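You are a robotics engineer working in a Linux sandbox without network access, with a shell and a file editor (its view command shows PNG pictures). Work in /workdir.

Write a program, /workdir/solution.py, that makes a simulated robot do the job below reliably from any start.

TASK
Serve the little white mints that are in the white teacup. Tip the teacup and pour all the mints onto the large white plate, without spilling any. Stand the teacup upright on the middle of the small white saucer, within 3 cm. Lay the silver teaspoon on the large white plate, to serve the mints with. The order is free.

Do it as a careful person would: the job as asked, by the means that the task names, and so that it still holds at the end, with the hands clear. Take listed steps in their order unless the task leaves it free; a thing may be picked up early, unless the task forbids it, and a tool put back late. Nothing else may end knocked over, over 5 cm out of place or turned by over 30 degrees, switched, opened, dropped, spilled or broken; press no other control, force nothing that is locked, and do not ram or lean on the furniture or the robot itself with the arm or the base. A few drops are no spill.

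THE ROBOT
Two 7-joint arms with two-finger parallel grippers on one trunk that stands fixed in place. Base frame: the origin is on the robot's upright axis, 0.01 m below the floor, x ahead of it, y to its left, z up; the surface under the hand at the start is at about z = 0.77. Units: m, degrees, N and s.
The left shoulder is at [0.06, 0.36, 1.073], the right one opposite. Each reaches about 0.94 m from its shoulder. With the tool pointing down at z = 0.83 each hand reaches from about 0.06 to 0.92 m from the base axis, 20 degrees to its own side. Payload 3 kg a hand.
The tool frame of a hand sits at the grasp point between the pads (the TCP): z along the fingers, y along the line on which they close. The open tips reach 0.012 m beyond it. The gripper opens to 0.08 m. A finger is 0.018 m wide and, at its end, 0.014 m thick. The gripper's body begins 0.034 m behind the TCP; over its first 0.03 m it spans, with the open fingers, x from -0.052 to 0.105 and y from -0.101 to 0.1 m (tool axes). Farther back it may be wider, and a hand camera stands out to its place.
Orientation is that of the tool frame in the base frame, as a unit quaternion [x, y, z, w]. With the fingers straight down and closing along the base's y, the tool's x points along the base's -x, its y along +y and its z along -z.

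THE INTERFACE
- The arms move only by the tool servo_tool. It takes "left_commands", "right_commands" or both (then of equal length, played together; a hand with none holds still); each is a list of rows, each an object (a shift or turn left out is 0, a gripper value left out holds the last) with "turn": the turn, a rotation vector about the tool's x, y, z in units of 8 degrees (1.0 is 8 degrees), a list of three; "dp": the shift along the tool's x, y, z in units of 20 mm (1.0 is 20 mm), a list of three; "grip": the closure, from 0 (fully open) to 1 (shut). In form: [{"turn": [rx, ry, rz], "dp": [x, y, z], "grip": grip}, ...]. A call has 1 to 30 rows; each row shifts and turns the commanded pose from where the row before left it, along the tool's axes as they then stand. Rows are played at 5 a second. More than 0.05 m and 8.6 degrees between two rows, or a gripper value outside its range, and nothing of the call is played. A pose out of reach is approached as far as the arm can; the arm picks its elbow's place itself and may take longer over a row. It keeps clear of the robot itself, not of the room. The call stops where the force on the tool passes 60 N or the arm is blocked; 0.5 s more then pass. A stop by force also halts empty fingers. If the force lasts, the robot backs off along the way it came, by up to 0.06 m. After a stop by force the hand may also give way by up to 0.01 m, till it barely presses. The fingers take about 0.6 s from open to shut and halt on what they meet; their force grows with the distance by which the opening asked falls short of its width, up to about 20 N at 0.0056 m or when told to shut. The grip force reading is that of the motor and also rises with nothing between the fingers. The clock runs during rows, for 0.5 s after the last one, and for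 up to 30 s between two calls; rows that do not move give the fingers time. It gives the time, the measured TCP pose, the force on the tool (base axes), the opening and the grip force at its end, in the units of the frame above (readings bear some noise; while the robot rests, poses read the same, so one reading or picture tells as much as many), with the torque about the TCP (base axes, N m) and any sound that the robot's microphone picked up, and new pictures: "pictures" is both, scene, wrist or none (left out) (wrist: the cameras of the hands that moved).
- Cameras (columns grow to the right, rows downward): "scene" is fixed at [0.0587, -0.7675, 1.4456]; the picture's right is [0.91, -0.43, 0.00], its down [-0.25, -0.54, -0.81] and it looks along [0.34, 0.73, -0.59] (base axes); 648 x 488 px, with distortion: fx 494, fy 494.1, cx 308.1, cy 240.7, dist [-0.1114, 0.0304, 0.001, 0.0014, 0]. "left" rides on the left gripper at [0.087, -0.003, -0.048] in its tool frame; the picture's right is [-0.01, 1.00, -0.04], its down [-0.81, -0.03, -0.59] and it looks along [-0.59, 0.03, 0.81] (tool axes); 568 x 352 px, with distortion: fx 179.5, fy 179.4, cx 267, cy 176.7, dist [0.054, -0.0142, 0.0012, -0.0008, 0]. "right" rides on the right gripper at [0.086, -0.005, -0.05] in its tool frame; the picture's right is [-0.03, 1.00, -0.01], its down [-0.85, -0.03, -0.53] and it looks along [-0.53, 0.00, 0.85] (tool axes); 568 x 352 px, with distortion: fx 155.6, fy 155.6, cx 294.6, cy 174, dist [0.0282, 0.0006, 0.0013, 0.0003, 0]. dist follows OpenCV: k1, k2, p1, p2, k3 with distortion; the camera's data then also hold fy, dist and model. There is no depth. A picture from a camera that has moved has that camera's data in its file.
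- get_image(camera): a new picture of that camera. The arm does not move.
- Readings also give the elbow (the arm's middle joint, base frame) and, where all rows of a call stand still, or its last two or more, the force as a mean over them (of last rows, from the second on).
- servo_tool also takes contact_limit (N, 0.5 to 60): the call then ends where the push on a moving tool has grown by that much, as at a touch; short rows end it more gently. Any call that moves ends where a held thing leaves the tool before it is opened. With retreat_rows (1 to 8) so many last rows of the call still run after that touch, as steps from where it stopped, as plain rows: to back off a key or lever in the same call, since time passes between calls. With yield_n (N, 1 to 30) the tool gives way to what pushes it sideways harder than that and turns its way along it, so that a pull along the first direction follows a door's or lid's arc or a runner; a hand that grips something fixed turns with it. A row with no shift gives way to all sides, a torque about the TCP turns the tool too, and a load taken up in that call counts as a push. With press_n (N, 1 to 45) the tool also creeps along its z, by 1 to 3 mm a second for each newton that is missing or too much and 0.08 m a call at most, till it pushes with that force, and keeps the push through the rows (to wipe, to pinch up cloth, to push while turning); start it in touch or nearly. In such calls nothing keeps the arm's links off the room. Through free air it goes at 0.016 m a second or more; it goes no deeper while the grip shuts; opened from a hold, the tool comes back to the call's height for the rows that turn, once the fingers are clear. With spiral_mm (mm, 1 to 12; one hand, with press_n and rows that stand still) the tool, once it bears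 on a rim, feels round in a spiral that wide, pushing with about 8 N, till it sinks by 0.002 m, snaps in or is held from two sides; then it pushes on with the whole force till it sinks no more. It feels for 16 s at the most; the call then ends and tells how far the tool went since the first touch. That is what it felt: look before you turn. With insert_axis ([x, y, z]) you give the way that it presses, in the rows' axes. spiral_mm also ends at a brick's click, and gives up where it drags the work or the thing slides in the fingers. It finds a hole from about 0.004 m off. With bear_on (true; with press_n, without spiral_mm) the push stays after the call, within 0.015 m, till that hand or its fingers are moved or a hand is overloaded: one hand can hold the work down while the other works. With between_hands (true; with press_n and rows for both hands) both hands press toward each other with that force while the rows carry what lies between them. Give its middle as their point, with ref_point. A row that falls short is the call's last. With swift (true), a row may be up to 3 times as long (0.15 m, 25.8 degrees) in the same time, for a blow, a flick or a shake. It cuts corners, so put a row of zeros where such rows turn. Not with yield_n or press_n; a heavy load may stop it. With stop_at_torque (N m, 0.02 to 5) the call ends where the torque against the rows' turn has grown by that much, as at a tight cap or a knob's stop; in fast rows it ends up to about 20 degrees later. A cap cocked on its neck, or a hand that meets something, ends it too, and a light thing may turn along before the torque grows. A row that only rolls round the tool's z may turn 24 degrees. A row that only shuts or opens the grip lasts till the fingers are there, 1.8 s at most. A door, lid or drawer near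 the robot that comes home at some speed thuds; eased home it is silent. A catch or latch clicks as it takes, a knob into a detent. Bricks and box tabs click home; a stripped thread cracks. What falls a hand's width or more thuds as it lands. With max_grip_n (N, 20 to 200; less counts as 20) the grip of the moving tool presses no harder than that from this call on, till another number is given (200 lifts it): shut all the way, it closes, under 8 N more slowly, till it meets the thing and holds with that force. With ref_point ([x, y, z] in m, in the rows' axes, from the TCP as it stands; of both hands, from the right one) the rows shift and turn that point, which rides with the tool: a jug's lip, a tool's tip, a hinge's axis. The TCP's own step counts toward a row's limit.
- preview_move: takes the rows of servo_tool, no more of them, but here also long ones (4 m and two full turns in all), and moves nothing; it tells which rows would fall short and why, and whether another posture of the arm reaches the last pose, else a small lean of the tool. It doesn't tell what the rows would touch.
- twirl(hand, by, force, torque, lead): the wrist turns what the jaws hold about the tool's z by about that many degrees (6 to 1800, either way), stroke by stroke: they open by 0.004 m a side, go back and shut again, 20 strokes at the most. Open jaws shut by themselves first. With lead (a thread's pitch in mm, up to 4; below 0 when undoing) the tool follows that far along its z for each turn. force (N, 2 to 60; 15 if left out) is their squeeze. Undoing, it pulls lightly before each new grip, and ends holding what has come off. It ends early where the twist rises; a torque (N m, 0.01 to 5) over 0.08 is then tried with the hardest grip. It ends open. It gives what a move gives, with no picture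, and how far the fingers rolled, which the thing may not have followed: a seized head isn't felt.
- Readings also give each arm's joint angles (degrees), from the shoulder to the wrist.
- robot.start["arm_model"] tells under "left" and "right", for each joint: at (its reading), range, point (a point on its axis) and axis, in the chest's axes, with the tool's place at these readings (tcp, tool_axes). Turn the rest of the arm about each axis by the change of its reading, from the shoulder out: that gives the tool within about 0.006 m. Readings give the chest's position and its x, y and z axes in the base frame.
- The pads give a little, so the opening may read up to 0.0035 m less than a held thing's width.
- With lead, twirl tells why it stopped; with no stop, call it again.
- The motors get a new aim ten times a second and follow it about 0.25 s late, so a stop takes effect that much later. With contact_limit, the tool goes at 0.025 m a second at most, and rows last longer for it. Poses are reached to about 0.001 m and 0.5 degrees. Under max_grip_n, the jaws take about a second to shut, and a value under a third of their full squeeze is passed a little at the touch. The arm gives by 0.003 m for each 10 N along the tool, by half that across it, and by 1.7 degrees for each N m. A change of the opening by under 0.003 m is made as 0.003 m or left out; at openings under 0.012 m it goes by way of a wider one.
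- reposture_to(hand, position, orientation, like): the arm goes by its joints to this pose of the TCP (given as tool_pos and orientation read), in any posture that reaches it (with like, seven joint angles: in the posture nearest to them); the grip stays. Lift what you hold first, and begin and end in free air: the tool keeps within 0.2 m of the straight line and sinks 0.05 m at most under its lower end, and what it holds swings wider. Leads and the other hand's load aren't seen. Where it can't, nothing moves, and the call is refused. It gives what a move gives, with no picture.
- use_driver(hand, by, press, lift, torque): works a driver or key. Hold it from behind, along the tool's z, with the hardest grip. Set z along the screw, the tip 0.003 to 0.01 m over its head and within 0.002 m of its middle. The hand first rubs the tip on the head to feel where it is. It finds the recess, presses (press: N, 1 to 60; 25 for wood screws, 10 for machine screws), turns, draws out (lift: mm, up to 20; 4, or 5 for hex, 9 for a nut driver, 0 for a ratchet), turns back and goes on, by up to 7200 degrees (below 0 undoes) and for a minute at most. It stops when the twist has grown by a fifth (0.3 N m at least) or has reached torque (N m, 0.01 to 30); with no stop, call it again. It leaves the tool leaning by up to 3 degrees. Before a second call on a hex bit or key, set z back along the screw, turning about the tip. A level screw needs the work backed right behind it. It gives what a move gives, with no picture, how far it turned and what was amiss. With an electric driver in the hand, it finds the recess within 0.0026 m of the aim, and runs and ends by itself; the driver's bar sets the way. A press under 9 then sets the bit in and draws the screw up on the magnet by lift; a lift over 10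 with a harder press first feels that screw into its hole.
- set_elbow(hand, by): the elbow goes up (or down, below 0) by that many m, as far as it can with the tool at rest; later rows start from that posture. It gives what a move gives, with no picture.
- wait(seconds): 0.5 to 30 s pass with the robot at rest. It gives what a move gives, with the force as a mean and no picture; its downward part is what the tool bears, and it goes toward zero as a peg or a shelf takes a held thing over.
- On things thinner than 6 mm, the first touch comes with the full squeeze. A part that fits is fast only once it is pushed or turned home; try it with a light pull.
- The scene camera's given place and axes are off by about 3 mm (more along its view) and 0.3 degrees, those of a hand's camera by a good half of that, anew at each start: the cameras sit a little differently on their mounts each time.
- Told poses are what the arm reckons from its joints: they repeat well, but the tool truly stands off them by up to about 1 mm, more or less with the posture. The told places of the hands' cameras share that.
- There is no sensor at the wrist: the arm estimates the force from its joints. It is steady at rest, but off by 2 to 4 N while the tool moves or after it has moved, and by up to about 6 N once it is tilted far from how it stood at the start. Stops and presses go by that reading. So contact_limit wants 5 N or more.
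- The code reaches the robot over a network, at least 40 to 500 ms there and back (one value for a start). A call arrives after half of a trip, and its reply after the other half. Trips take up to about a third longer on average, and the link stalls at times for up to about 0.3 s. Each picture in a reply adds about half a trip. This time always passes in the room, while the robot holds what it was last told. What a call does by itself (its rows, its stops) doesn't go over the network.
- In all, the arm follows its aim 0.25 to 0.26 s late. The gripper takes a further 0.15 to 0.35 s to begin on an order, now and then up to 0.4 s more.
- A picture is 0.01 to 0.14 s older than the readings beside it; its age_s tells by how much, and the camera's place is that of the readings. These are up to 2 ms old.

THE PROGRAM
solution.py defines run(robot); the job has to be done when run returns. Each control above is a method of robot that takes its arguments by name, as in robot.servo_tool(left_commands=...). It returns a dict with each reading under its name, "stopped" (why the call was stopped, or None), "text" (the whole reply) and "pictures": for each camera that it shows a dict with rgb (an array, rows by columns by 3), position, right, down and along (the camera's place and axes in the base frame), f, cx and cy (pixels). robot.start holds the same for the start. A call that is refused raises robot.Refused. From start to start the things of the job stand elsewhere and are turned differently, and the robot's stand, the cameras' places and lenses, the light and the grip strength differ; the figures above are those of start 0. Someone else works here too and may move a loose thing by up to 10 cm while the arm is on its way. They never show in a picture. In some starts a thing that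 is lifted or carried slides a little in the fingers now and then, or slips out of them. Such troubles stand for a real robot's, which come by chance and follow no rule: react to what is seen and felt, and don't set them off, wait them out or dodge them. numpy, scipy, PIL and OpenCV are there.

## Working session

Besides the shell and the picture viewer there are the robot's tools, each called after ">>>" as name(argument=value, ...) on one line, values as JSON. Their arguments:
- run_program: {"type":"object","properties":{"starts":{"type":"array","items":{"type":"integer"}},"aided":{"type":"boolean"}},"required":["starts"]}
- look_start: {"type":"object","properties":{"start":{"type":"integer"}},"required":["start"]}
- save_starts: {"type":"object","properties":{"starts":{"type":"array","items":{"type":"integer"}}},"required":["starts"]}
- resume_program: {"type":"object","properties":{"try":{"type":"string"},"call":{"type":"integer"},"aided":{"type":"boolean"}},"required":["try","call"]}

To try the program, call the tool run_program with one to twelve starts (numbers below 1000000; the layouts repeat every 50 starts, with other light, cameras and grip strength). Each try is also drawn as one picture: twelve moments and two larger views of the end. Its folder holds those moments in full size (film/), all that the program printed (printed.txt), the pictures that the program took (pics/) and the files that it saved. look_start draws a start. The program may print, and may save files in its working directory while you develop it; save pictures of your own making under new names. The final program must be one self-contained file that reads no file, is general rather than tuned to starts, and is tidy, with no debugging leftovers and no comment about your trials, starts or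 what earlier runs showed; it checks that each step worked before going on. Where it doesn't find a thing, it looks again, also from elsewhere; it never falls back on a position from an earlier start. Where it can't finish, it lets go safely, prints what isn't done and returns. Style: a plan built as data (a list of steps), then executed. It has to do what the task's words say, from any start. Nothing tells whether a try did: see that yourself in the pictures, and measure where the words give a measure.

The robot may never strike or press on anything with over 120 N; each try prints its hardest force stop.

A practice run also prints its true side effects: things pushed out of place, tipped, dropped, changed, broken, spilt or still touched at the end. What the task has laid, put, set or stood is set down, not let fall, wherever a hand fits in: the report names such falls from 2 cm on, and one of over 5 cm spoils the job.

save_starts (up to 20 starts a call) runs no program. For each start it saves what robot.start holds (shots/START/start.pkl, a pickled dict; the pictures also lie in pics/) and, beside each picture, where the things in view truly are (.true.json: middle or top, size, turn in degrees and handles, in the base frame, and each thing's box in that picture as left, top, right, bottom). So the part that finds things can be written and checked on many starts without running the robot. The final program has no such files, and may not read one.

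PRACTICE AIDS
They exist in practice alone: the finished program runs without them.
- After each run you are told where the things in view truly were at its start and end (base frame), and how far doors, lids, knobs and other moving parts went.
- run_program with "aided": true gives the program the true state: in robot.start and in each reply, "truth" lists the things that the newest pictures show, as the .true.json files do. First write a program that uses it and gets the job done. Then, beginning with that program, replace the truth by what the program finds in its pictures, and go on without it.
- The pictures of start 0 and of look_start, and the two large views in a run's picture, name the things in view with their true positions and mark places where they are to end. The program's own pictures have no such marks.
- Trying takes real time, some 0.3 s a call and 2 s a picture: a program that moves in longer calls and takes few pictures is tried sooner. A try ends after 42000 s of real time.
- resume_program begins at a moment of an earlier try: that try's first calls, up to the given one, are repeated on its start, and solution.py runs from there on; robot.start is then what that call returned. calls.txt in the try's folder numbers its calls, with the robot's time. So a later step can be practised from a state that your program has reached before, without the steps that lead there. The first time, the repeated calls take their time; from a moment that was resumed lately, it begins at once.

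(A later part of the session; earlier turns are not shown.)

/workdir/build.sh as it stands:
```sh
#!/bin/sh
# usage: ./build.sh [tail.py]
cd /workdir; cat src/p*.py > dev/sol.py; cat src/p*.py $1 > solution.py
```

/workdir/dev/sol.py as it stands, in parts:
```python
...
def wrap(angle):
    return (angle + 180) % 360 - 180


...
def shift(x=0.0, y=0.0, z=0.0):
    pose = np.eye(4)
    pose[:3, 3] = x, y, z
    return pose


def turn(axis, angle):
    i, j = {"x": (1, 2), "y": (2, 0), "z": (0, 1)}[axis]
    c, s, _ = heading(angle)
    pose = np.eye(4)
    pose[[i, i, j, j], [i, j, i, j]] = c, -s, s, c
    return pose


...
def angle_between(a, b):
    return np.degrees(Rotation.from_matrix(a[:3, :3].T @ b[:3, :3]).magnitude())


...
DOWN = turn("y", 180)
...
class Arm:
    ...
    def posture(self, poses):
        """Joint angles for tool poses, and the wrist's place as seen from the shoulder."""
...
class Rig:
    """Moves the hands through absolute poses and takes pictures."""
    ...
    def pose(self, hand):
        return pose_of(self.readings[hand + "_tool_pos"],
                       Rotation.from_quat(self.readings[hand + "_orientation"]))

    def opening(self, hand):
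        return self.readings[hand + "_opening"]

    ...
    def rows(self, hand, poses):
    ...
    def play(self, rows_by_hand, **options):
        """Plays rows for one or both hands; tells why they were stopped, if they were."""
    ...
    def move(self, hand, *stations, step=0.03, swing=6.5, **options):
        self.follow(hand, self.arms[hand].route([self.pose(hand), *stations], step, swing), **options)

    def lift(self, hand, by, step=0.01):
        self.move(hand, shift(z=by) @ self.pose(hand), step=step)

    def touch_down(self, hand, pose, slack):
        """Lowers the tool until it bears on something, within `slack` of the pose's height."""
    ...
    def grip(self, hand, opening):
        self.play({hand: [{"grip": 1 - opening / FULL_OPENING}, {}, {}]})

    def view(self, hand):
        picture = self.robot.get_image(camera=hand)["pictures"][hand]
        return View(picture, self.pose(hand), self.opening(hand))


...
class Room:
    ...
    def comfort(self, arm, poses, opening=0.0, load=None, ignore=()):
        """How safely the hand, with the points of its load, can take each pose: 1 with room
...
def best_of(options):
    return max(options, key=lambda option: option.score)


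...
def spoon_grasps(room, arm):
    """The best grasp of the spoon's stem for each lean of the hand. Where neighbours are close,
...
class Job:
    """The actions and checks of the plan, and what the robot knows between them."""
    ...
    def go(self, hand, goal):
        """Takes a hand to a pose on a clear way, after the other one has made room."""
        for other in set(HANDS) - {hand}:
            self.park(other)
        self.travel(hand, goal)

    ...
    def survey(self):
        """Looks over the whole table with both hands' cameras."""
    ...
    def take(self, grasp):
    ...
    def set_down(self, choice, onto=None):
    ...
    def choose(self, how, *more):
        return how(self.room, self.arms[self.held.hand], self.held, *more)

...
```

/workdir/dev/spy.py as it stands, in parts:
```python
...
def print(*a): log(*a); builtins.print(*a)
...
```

```bash
cd /workdir && cat runs/014_start107/log.txt
```

```text
0 0 0 0 fast t0 0 dz -3.2 mid tilt 0 yaw 0 | op 0.0049 0.0049 tilt 1 off [-0. -0.  9.]
stopped in row 6 (left hand): the held thing left the tool; the commanded pose is now the measured one
0 0 0.024 0 slow t0 13 dz -3.1 mid tilt 13 yaw -14 | op 0.0046 0.0046 tilt 25 off [ 2. -2. 11.]
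0 24 0 0 slow t0 18 dz -2.9 mid tilt 13 yaw -12 | op 0.0046 0.0046 tilt 24 off [ 1. -2. 11.]
0 48 0 0 slow t0 18 dz -3.0 mid tilt 18 yaw 1 | op 0.0046 0.0046 tilt 18 off [ 2.  0. 10.]
-0.014 36 0.012 14 slow t0 18 dz -1.2 mid tilt 13 yaw -7 | op 0.0065 0.0015 tilt 86 off [21. -3. 12.]
-0.026 0 0 -28 slow t0 5 dz 0.5 mid tilt 3 yaw 0 | op 0.0065 0.0065 tilt 3 off [-1.  0.  7.]
-0.026 48 0 0 slow t0 5 dz -3.2 mid tilt 13 yaw -4 | op 0.0065 0.0072 tilt 24 off [ 3. -0.  1.]
-0.038 24 0.012 -14 slow t0 13 dz -0.9 mid tilt 13 yaw -10 | op 0.0011 0.0011 tilt 87 off [ 5. -4.  6.]
stopped in row 9 (left hand): the held thing left the tool; the commanded pose is now the measured one
-0.038 0 0 -28 slow t0 13 dz 0.5 mid tilt 13 yaw -1 | op 0.0065 0.0065 tilt 13 off [-1. -0.  6.]
-0.05 0 0 0 slow t0 13 dz -2.9 mid tilt 13 yaw -1 | op 0.008 0.008 tilt 13 off [ 0.  1. 10.]
-0.05 0 0 -14 slow t0 5 dz -1.0 mid tilt 5 yaw 0 | op 0.0076 0.0076 tilt 5 off [ 1. -1.  7.]
-0.05 36 0.024 -14 slow t0 18 dz -1.1 mid tilt 13 yaw 13 | op 0.0065 0.0 tilt 13 off [ 58. 115. -12.]
-0.05 -36 0.024 0 slow t0 13 dz -3.0 mid tilt 13 yaw -6 | op 0.0076 0.0076 tilt 14 off [-3.  1. 10.]
stopped in row 11 (left hand): the held thing left the tool; the commanded pose is now the measured one
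0 0 0.024 0 stage t0 18 dz -3.0 mid tilt 13 yaw -17 | op 0.0019 0.0019 tilt 89 off [ 2. -3. 13.]
stopped in row 8 (left hand): the held thing left the tool; the commanded pose is now the measured one
0 24 0 0 stage t0 5 dz -3.1 mid tilt 13 yaw -4 | op 0.0046 0.0046 tilt 19 off [ 2. -1. 10.]
0 48 0 0 stage t0 18 dz -3.0 mid tilt 12 yaw 3 | op 0.0049 0.0049 tilt 3 off [ 0. -0.  9.]
-0.014 36 0.012 14 stage t0 3 dz -1.4 mid tilt 0 yaw -15 | op 0.0057 0.0057 tilt 26 off [ 4. -2.  9.]
-0.026 0 0 -28 stage t0 18 dz 0.9 mid tilt 18 yaw 0 | op 0.0061 0.0 tilt 1 off [ -2.   4. -14.]
-0.026 48 0 0 stage t0 0 dz -3.1 mid tilt 32 yaw -21 | op 0.0015 0.0015 tilt 87 off [ 4. -3. 13.]
-0.038 24 0.012 -14 stage t0 13 dz -0.9 mid tilt 13 yaw -9 | op 0.0011 0.0011 tilt 87 off [ 6. -3.  5.]
-0.038 0 0 -28 stage t0 0 dz 0.4 mid tilt 0 yaw 0 | op 0.0068 0.0068 tilt 0 off [-0.  0.  6.]
-0.05 0 0 0 stage t0 0 dz -2.9 mid tilt 0 yaw 0 | op 0.008 0.008 tilt 1 off [-1. -1.  9.]
-0.05 0 0 -14 stage t0 0 dz -1.0 mid tilt 0 yaw 0 | op 0.0072 0.0072 tilt 0 off [-1. -0.  8.]
-0.05 36 0.024 -14 stage t0 18 dz -1.1 mid tilt 13 yaw 17 | op 0.0 0.0 tilt 13 off [ 67.  13. -13.]
-0.05 -36 0.024 0 stage t0 13 dz -3.0 mid tilt 13 yaw -8 | op 0.0076 0.0076 tilt 16 off [ 1.  2. 10.]
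0 0 0.024 0 fast t0 18 dz -3.0 mid tilt 18 yaw 0 | op 0.0046 0.0046 tilt 30 off [-0. -2. 11.]
0 24 0 0 fast t0 18 dz -2.6 mid tilt 18 yaw -24 | op 0.0046 0.0046 tilt 22 off [-0. -1.  9.]
0 48 0 0 fast t0 18 dz -2.8 mid tilt 18 yaw -48 | op 0.0019 0.0 tilt 13 off [ -7. -14. -10.]
-0.014 36 0.012 14 fast t0 13 dz -1.0 mid tilt 13 yaw -36 | op 0.0019 0.0019 tilt 87 off [ 5. -3. 11.]
```

```bash
cd /workdir && cat > dev/tail_d.py <<'E'
def run(robot):
    job=Job(robot); rig=job.rig; h='left'; arm=rig.arms[h]; f=open('log.txt','w')
    def truth():
        t=[t for t in rig.readings['truth'] if t['name']=='teaspoon']; return t[0]
    job.survey(); job.take(best_of(spoon_grasps(job.room,arm))); job.set_down(job.choose(choose_aside)); spot=job.room.places['spoon'][:3,3]
    rig.view(h); z0=truth()['foot_top_z'][0]; ok=lambda P:job.room.comfort(arm,P,.08,ignore=('spoon',))
    def attempt(x,skew,aside,lean,roll,mode):
        t=truth(); S=shift(*t['centre'][:2],z0)@turn('z',t['yaw']); opts=[]
        for facing in(0,180):
            pinch=shift(x,0,.008)@turn('z',facing)@turn('x',roll)@turn('y',-lean)@DOWN@shift(z=-.007); P=S@shift(x)@turn('z',skew)@shift(-x,aside)@pinch; opts.append((ok(P)-angle_between(P,rig.pose(h))/900,P,pinch))
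        _,P,pinch=max(opts,key=lambda o:o[0]); job.room.places.pop('spoon',0)
        rig.grip(h,.024 if roll else .08); job.go(h,shift(z=.04)@P); rig.move(h,shift(z=.012)@P)
        try: rig.touch_down(h,P,.011)
        except Trouble as e: print('down',e,file=f)
        dz=rig.pose(h)[2,3]-P[2,3]
        if mode=='slow': rig.play({h:[{'grip':1-w/.08} for w in np.arange(rig.opening(h)-.004,.002,-.0033)]})
        rig.grip(h,0); o=rig.opening(h)
        try: rig.lift(h,.02)
        except Trouble as e: pass
        e=truth(); Q=rig.pose(h)@inv(pinch)
        print(x,skew,aside,lean,roll,mode,'t0',t['tilt'],'dz %.1f'%(dz*1000),'| op',o,rig.opening(h),'tilt',e['tilt'],'yaw',round(wrap(e['yaw']-t['yaw']-skew)),'off',((inv(Q)@[*e['centre'],1])[:3]*1000).round(),file=f,flush=True)
        home=max((shift(*spot[:2],z0)@turn('z',a)@pinch for a in range(0,360,10)),key=lambda P:ok(P)-abs(arm.posture(P)[0][6]+45)/300)
        try:
            if rig.opening(h)>.0005:
                w='move'; rig.move(h,shift(z=.02)@home,shift(z=.012)@home); w='lay'; rig.touch_down(h,home,.012)
        except Trouble as e: print('   ',w,str(e)[:60],rig.opening(h),file=f)
        rig.grip(h,.05); rig.lift(h,.04,.02)
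    for mode in ('fast','slow'):
        for a in [(.046,0,0,0,0),(.046,0,.015,0,0),(.046,20,0,0,0),(.046,40,0,14,0),(.046,60,0,0,0),(.046,-30,.01,-28,0),(.05,0,0,-14,0),(.04,-45,0,0,0),(.005,0,0,0,14),(.005,12,0,-14,-14),(-.01,0,0,0,14),(-.02,0,.024,0,0),(-.04,0,.024,0,0),(-.055,0,.024,0,0),(-.02,12,.012,0,0),(-.04,12,.012,-14,0),(.005,24,.012,0,0),(.005,36,0,14,0)]:
            attempt(*a,mode)
E
./build.sh dev/tail_d.py
```

```text
(no output)
```

>>> run_program(starts=[105], aided=true)

```text
start 105: the program ran to its end; ended at 943 s after 432 calls; force stops 1, the hardest at 60 N; side effects: none; picture: runs/015_start105/film.png
truly, at the start (base frame, m): teacup middle [0.393, 0.021, 0.797], turned 123.0 degrees; side plate middle [0.458, -0.211, 0.776], turned 74.0 degrees; saucer top [0.381, 0.187, 0.773], turned 169.0 degrees; teaspoon middle [0.623, 0.151, 0.774], turned -163.0 degrees; tumbler middle [0.569, 0.316, 0.812], turned 57.0 degrees; saucer middle [0.381, 0.187, 0.776], turned 169.0 degrees; tea timer middle [0.749, 0.147, 0.825], turned 95.0 degrees; mug middle [0.696, 0.406, 0.814], turned 150.0 degrees; sugar bowl lid middle [0.819, 0.295, 0.842], turned 140.0 degrees; poetry book middle [0.768, -0.382, 0.799], turned 92.0 degrees
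truly, at the end (base frame, m): teacup middle [0.393, 0.021, 0.797], turned 123.0 degrees; side plate middle [0.458, -0.211, 0.776], turned 74.0 degrees; saucer top [0.381, 0.187, 0.773], turned 169.0 degrees; teaspoon middle [0.593, 0.089, 0.775], turned 89.0 degrees; tea timer middle [0.749, 0.147, 0.825], turned 95.0 degrees; tumbler middle [0.569, 0.316, 0.812], turned 57.0 degrees; saucer middle [0.381, 0.187, 0.776], turned 169.0 degrees; sugar bowl lid middle [0.819, 0.295, 0.842], turned 140.0 degrees; sugar bowl middle [0.819, 0.295, 0.799], turned 140.0 degrees; mug middle [0.696, 0.406, 0.814], turned 150.0 degrees; wooden tray middle [0.953, -0.045, 0.795], turned 95.0 degrees
```

```bash
cd /workdir && cat runs/015_start105/log.txt
```

```text
0.046 0 0 0 0 fast t0 5 dz -1.8 | op 0.0272 0.0272 tilt 6 yaw 0 off [ 0.  1. 11.]
0.046 0 0.015 0 0 fast t0 5 dz -1.9 | op 0.0265 0.0265 tilt 15 yaw 7 off [-1. -5. 11.]
0.046 20 0 0 0 fast t0 18 dz -1.7 | op 0.0279 0.0279 tilt 20 yaw -18 off [ 2. 16. 10.]
0.046 40 0 14 0 fast t0 13 dz 0.2 | op 0.0316 0.0316 tilt 13 yaw -34 off [ 9. 26.  8.]
0.046 60 0 0 0 fast t0 5 dz -2.1 | op 0.0398 0.0398 tilt 5 yaw -57 off [21. 41. 11.]
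0.046 -30 0.01 -28 0 fast t0 5 dz 1.7 | op 0.0053 0.0053 tilt 103 yaw 9 off [ 3. -4. 10.]
0.05 0 0 -14 0 fast t0 13 dz -0.2 | op 0.0267 0.0267 tilt 11 yaw -1 off [ 1. -0.  8.]
0.04 -45 0 0 0 fast t0 13 dz -1.6 | op 0.033 0.0329 tilt 4 yaw 39 off [  9. -29.  11.]
0.005 0 0 0 14 fast t0 13 dz 4.4 | op 0.0039 0.0039 tilt 6 yaw 1 off [-1. -1.  5.]
0.005 12 0 -14 -14 fast t0 0 dz 6.3 | op 0.0031 0.0031 tilt 22 yaw -6 off [-0. -1.  3.]
-0.01 0 0 0 14 fast t0 18 dz 4.3 | op 0.0053 0.0053 tilt 18 yaw 0 off [0. 1. 4.]
-0.02 0 0.024 0 0 fast t0 18 dz -1.6 | op 0.0015 0.0015 tilt 89 yaw -10 off [ 0. -2. 13.]
-0.04 0 0.024 0 0 fast t0 13 dz -1.8 | op 0.0071 0.0071 tilt 25 yaw -3 off [ 3.  1. 14.]
-0.055 0 0.024 0 0 fast t0 18 dz -1.8 | op 0.0074 0.0074 tilt 24 yaw 0 off [ 3. -1. 12.]
-0.02 12 0.012 0 0 fast t0 18 dz -1.8 | op 0.0015 0.0015 tilt 87 yaw -10 off [ 3. -2. 14.]
-0.04 12 0.012 -14 0 fast t0 13 dz -0.1 | op 0.0011 0.0011 tilt 87 yaw -9 off [ 3. -2.  6.]
0.005 24 0.012 0 0 fast t0 13 dz -1.7 | op 0.0018 0.0018 tilt 90 yaw -9 off [ 3. -2. 14.]
0.005 36 0 14 0 fast t0 5 dz 0.4 | op 0.002 0.002 tilt 87 yaw -8 off [ 2. -2. 12.]
0.046 0 0 0 0 slow t0 13 dz -1.9 | op 0.0265 0.0265 tilt 13 yaw 0 off [-0. -0. 10.]
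0.046 0 0.015 0 0 slow t0 13 dz -2.1 | op 0.0265 0.0265 tilt 13 yaw 7 off [-1. -7. 11.]
0.046 20 0 0 0 slow t0 5 dz -1.8 | op 0.0281 0.0281 tilt 6 yaw -19 off [ 3. 14. 11.]
0.046 40 0 14 0 slow t0 5 dz 0.4 | op 0.0323 0.0323 tilt 7 yaw -34 off [ 9. 25.  9.]
0.046 60 0 0 0 slow t0 18 dz -1.9 | op 0.0396 0.0395 tilt 17 yaw -58 off [21. 41. 11.]
0.046 -30 0.01 -28 0 slow t0 18 dz 1.5 | op 0.0322 0.0322 tilt 12 yaw 32 off [  4. -25.   7.]
0.05 0 0 -14 0 slow t0 18 dz 0.3 | op 0.0263 0.0263 tilt 17 yaw -1 off [-0. -0.  9.]
0.04 -45 0 0 0 slow t0 18 dz -2.0 | op 0.0311 0.0311 tilt 15 yaw 34 off [  8. -25.  11.]
0.005 0 0 0 14 slow t0 18 dz 4.2 | op 0.0039 0.0039 tilt 8 yaw -1 off [-1.  1.  4.]
0.005 12 0 -14 -14 slow t0 5 dz 6.3 | op 0.0018 0.0017 tilt 69 yaw -10 off [-1. -1.  5.]
-0.01 0 0 0 14 slow t0 5 dz 4.1 | op 0.0048 0.0046 tilt 4 yaw -1 off [-0. -0.  4.]
-0.02 0 0.024 0 0 slow t0 5 dz -1.9 | op 0.0015 0.0015 tilt 87 yaw -10 off [ 2. -2. 14.]
-0.04 0 0.024 0 0 slow t0 13 dz -1.8 | op 0.0076 0.0076 tilt 6 yaw -2 off [ 4.  1. 11.]
-0.055 0 0.024 0 0 slow t0 13 dz -1.7 | op 0.0017 0.0017 tilt 93 yaw -2 off [ 3. -6. 13.]
-0.02 12 0.012 0 0 slow t0 5 dz -1.8 | op 0.0015 0.0015 tilt 87 yaw -10 off [ 2. -2. 13.]
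-0.04 12 0.012 -14 0 slow t0 13 dz 0.3 | op 0.0014 0.0014 tilt 86 yaw -9 off [ 3. -2.  9.]
0.005 24 0.012 0 0 slow t0 18 dz -1.8 | op 0.0041 0.0041 tilt 149 yaw -4 off [ 5. -1.  9.]
0.005 36 0 14 0 slow t0 150 dz 0.5 | op 0.0036 0.0036 tilt 170 yaw -1 off [0. 1. 9.]
```

```bash
cd /workdir && grep -v "servo_tool$\|get_image" runs/015_start105/calls.txt | grep -v "changed by as much" | head; grep -c "changed by as much" runs/015_start105/calls.txt; sed -n 28,60p runs/015_start105/calls.txt | cut -c1-90
```

```text
0
28 51.2 s servo_tool
29 57.9 s servo_tool
30 60.1 s servo_tool
31 66.7 s servo_tool
32 69.2 s servo_tool
33 69.3 s get_image
34 71.3 s servo_tool
35 75.0 s servo_tool
36 75.9 s servo_tool
37 76.0 s get_image
38 77.8 s servo_tool
39 79.4 s servo_tool
40 86.3 s servo_tool
41 89.9 s servo_tool
42 90.0 s get_image
43 92.0 s servo_tool
44 95.8 s servo_tool
45 96.0 s get_image
46 97.7 s servo_tool
47 99.4 s servo_tool
48 99.5 s get_image
49 101.5 s servo_tool
50 108.2 s servo_tool
51 109.2 s servo_tool
52 110.1 s servo_tool
53 113.1 s servo_tool
54 114.9 s servo_tool
55 116.1 s servo_tool
56 119.7 s servo_tool
57 122.9 s servo_tool
58 124.5 s servo_tool
59 125.7 s servo_tool
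60 127.4 s servo_tool
```

```bash
cd /workdir && python - <<'E'
s=open('dev/tail_d.py').read()
s+='''
_play=Rig.play
def play(self,rows,**k):
    why=_play(self,rows,**k)
    if why and 'as much as was asked' not in why: print(self.readings['clock'],why[:200],[list(r[0]) for r in rows.values()],self.readings['left_tool_pos'],self.readings['left_wrist_force'],self.readings['left_opening'])
    return why
Rig.play=play
'''
open('dev/tail_d.py','w').write(s)
E
./build.sh dev/tail_d.py
```

```text
(no output)
```

>>> run_program(starts=[105], aided=true)

```text
start 105: the program ran to its end; ended at 906 s after 433 calls; force stops 0; side effects: none; picture: runs/016_start105/film.png
truly, at the start (base frame, m): teacup middle [0.393, 0.021, 0.797], turned 123.0 degrees; side plate middle [0.458, -0.211, 0.776], turned 74.0 degrees; saucer top [0.381, 0.187, 0.773], turned 169.0 degrees; teaspoon middle [0.623, 0.151, 0.774], turned -163.0 degrees; tumbler middle [0.569, 0.316, 0.812], turned 57.0 degrees; saucer middle [0.381, 0.187, 0.776], turned 169.0 degrees; tea timer middle [0.749, 0.147, 0.825], turned 95.0 degrees; mug middle [0.696, 0.406, 0.814], turned 150.0 degrees; sugar bowl lid middle [0.819, 0.295, 0.842], turned 140.0 degrees; poetry book middle [0.768, -0.382, 0.799], turned 92.0 degrees
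truly, at the end (base frame, m): teacup middle [0.393, 0.021, 0.797], turned 123.0 degrees; side plate middle [0.458, -0.211, 0.776], turned 74.0 degrees; saucer top [0.381, 0.187, 0.773], turned 169.0 degrees; teaspoon middle [0.578, 0.092, 0.774], turned -102.0 degrees; tea timer middle [0.749, 0.147, 0.825], turned 95.0 degrees; tumbler middle [0.569, 0.316, 0.812], turned 57.0 degrees; saucer middle [0.381, 0.187, 0.776], turned 169.0 degrees; sugar bowl lid middle [0.819, 0.295, 0.842], turned 140.0 degrees; sugar bowl middle [0.819, 0.295, 0.799], turned 140.0 degrees; mug middle [0.696, 0.406, 0.814], turned 150.0 degrees; wooden tray middle [0.953, -0.045, 0.795], turned 95.0 degrees
```

```bash
cd /workdir && cut -d' ' -f1-6,11- runs/016_start105/log.txt | cut -d'o' -f1-3 | sed 's/off.*//' | paste - - ; paste <(awk '{print $2-p; p=$2}' runs/015_start105/calls.txt | head -60 | tr '\n' ' '); paste <(awk '{print $2-p; p=$2}' runs/016_start105/calls.txt | head -60 | tr '\n' ' '); ls runs/015_start105/film
```

```text
0.046 0 0 0 0 fast | op 0.0266 0.0266 tilt 12 yaw 0 	0.046 0 0.015 0 0 fast | op 0.0266 0.0266 tilt 11 yaw 8 
0.046 20 0 0 0 fast | op 0.0279 0.0279 tilt 13 yaw -18 	0.046 40 0 14 0 fast | op 0.0287 0.0287 tilt 18 yaw -26 
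0.046 60 0 0 0 fast | op 0.0398 0.0398 tilt 14 yaw -58 	0.046 -30 0.01 -28 0 fast | op 0.0315 0.0315 tilt 13 yaw 32 
0.05 0 0 -14 0 fast | op 0.0263 0.0263 tilt 13 yaw -1 	0.04 -45 0 0 0 fast | op 0.0307 0.0307 tilt 5 yaw 36 
0.005 0 0 0 14 fast | op 0.0038 0.0038 tilt 2 yaw -3 	0.005 12 0 -14 -14 fast | op 0.0015 0.0014 tilt 73 yaw -9 
-0.01 0 0 0 14 fast | op 0.0053 0.0053 tilt 16 yaw 0 	-0.02 0 0.024 0 0 fast | op 0.0015 0.0015 tilt 87 yaw -10 
-0.04 0 0.024 0 0 fast | op 0.0071 0.0071 tilt 24 yaw -2 	-0.055 0 0.024 0 0 fast | op 0.008 0.008 tilt 0 yaw 0 
-0.02 12 0.012 0 0 fast | op 0.0015 0.0015 tilt 87 yaw -10 	-0.04 12 0.012 -14 0 fast | op 0.0015 0.0015 tilt 87 yaw -9 
0.005 24 0.012 0 0 fast | op 0.0017 0.0017 tilt 90 yaw -9 	0.005 36 0 14 0 fast | op 0.002 0.002 tilt 90 yaw -8 
0.046 0 0 0 0 slow | op 0.0272 0.0272 tilt 1 yaw -1 	0.046 0 0.015 0 0 slow | op 0.0265 0.0265 tilt 14 yaw 6 
0.046 20 0 0 0 slow | op 0.0281 0.0281 tilt 13 yaw -20 	0.046 40 0 14 0 slow | op 0.0293 0.0291 tilt 16 yaw -28 
0.046 60 0 0 0 slow | op 0.0395 0.0395 tilt 18 yaw -59 	0.046 -30 0.01 -28 0 slow | op 0.0283 0.0283 tilt 13 yaw -20 
0.05 0 0 -14 0 slow | op 0.0265 0.0265 tilt 18 yaw 0 	0.04 -45 0 0 0 slow | op 0.0315 0.0315 tilt 5 yaw 34 
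0.005 0 0 0 14 slow | op 0.0039 0.0039 tilt 18 yaw 4 	0.005 12 0 -14 -14 slow | op 0.0039 0.0039 tilt 11 yaw -3 
-0.01 0 0 0 14 slow | op 0.0053 0.0053 tilt 11 yaw 0 	-0.02 0 0.024 0 0 slow | op 0.0015 0.0015 tilt 87 yaw -10 
-0.04 0 0.024 0 0 slow | op 0.0074 0.0074 tilt 15 yaw -3 	-0.055 0 0.024 0 0 slow | op 0.0076 0.0076 tilt 13 yaw 0 
-0.02 12 0.012 0 0 slow | op 0.0015 0.0015 tilt 87 yaw -10 	-0.04 12 0.012 -14 0 slow | op 0.0013 0.0013 tilt 87 yaw -10 
0.005 24 0.012 0 0 slow | op 0.0041 0.0041 tilt 167 yaw 2 	0.005 36 0 14 0 slow | op 0.0034 0.0032 tilt 141 yaw -7 
    lay something under the hand 0.0015	
2.2 0.1 0.3 2.3 0.1 0.3 2.4 0.1 0.3 2.4 0.1 0.3 2.3 0.1 0.3 2.3 0.1 0.3 6 0.1 0.3 2 0.2 0.2 2.2 0.1 0.3 23.5 6.7 2.2 6.6 2.5 0.1 2 3.7 0.9 0.1 1.8 1.6 6.9 3.6 0.1 2 3.8 0.2 1.7 1.7 0.1 2 6.7 1 0.9 3 1.8 1.2 3.6 3.2 1.6 1.2 1.7 
2.2 0.1 0.3 2.4 0.1 0.3 2.4 0.1 0.3 2.2 0.2 0.2 2.4 0.1 0.3 2.4 0.1 0.3 6 0.1 0.3 2.3 0.1 0.3 2 0.1 0.3 25.1 6.6 2.1 6.6 2.5 0.1 2.2 3.4 0.8 0.1 1.8 1.6 6.9 3.6 0.1 2 3.8 0.2 1.7 1.7 0.1 2 6.8 1 0.8 3 2.3 1.2 3.5 3 1.4 1.2 1.7 
00_0s.png
01_51s.png
02_86s.png
03_130s.png
04_163s.png
05_232s.png
06_292s.png
07_407s.png
08_507s.png
09_699s.png
10_822s.png
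11_943s.png
```

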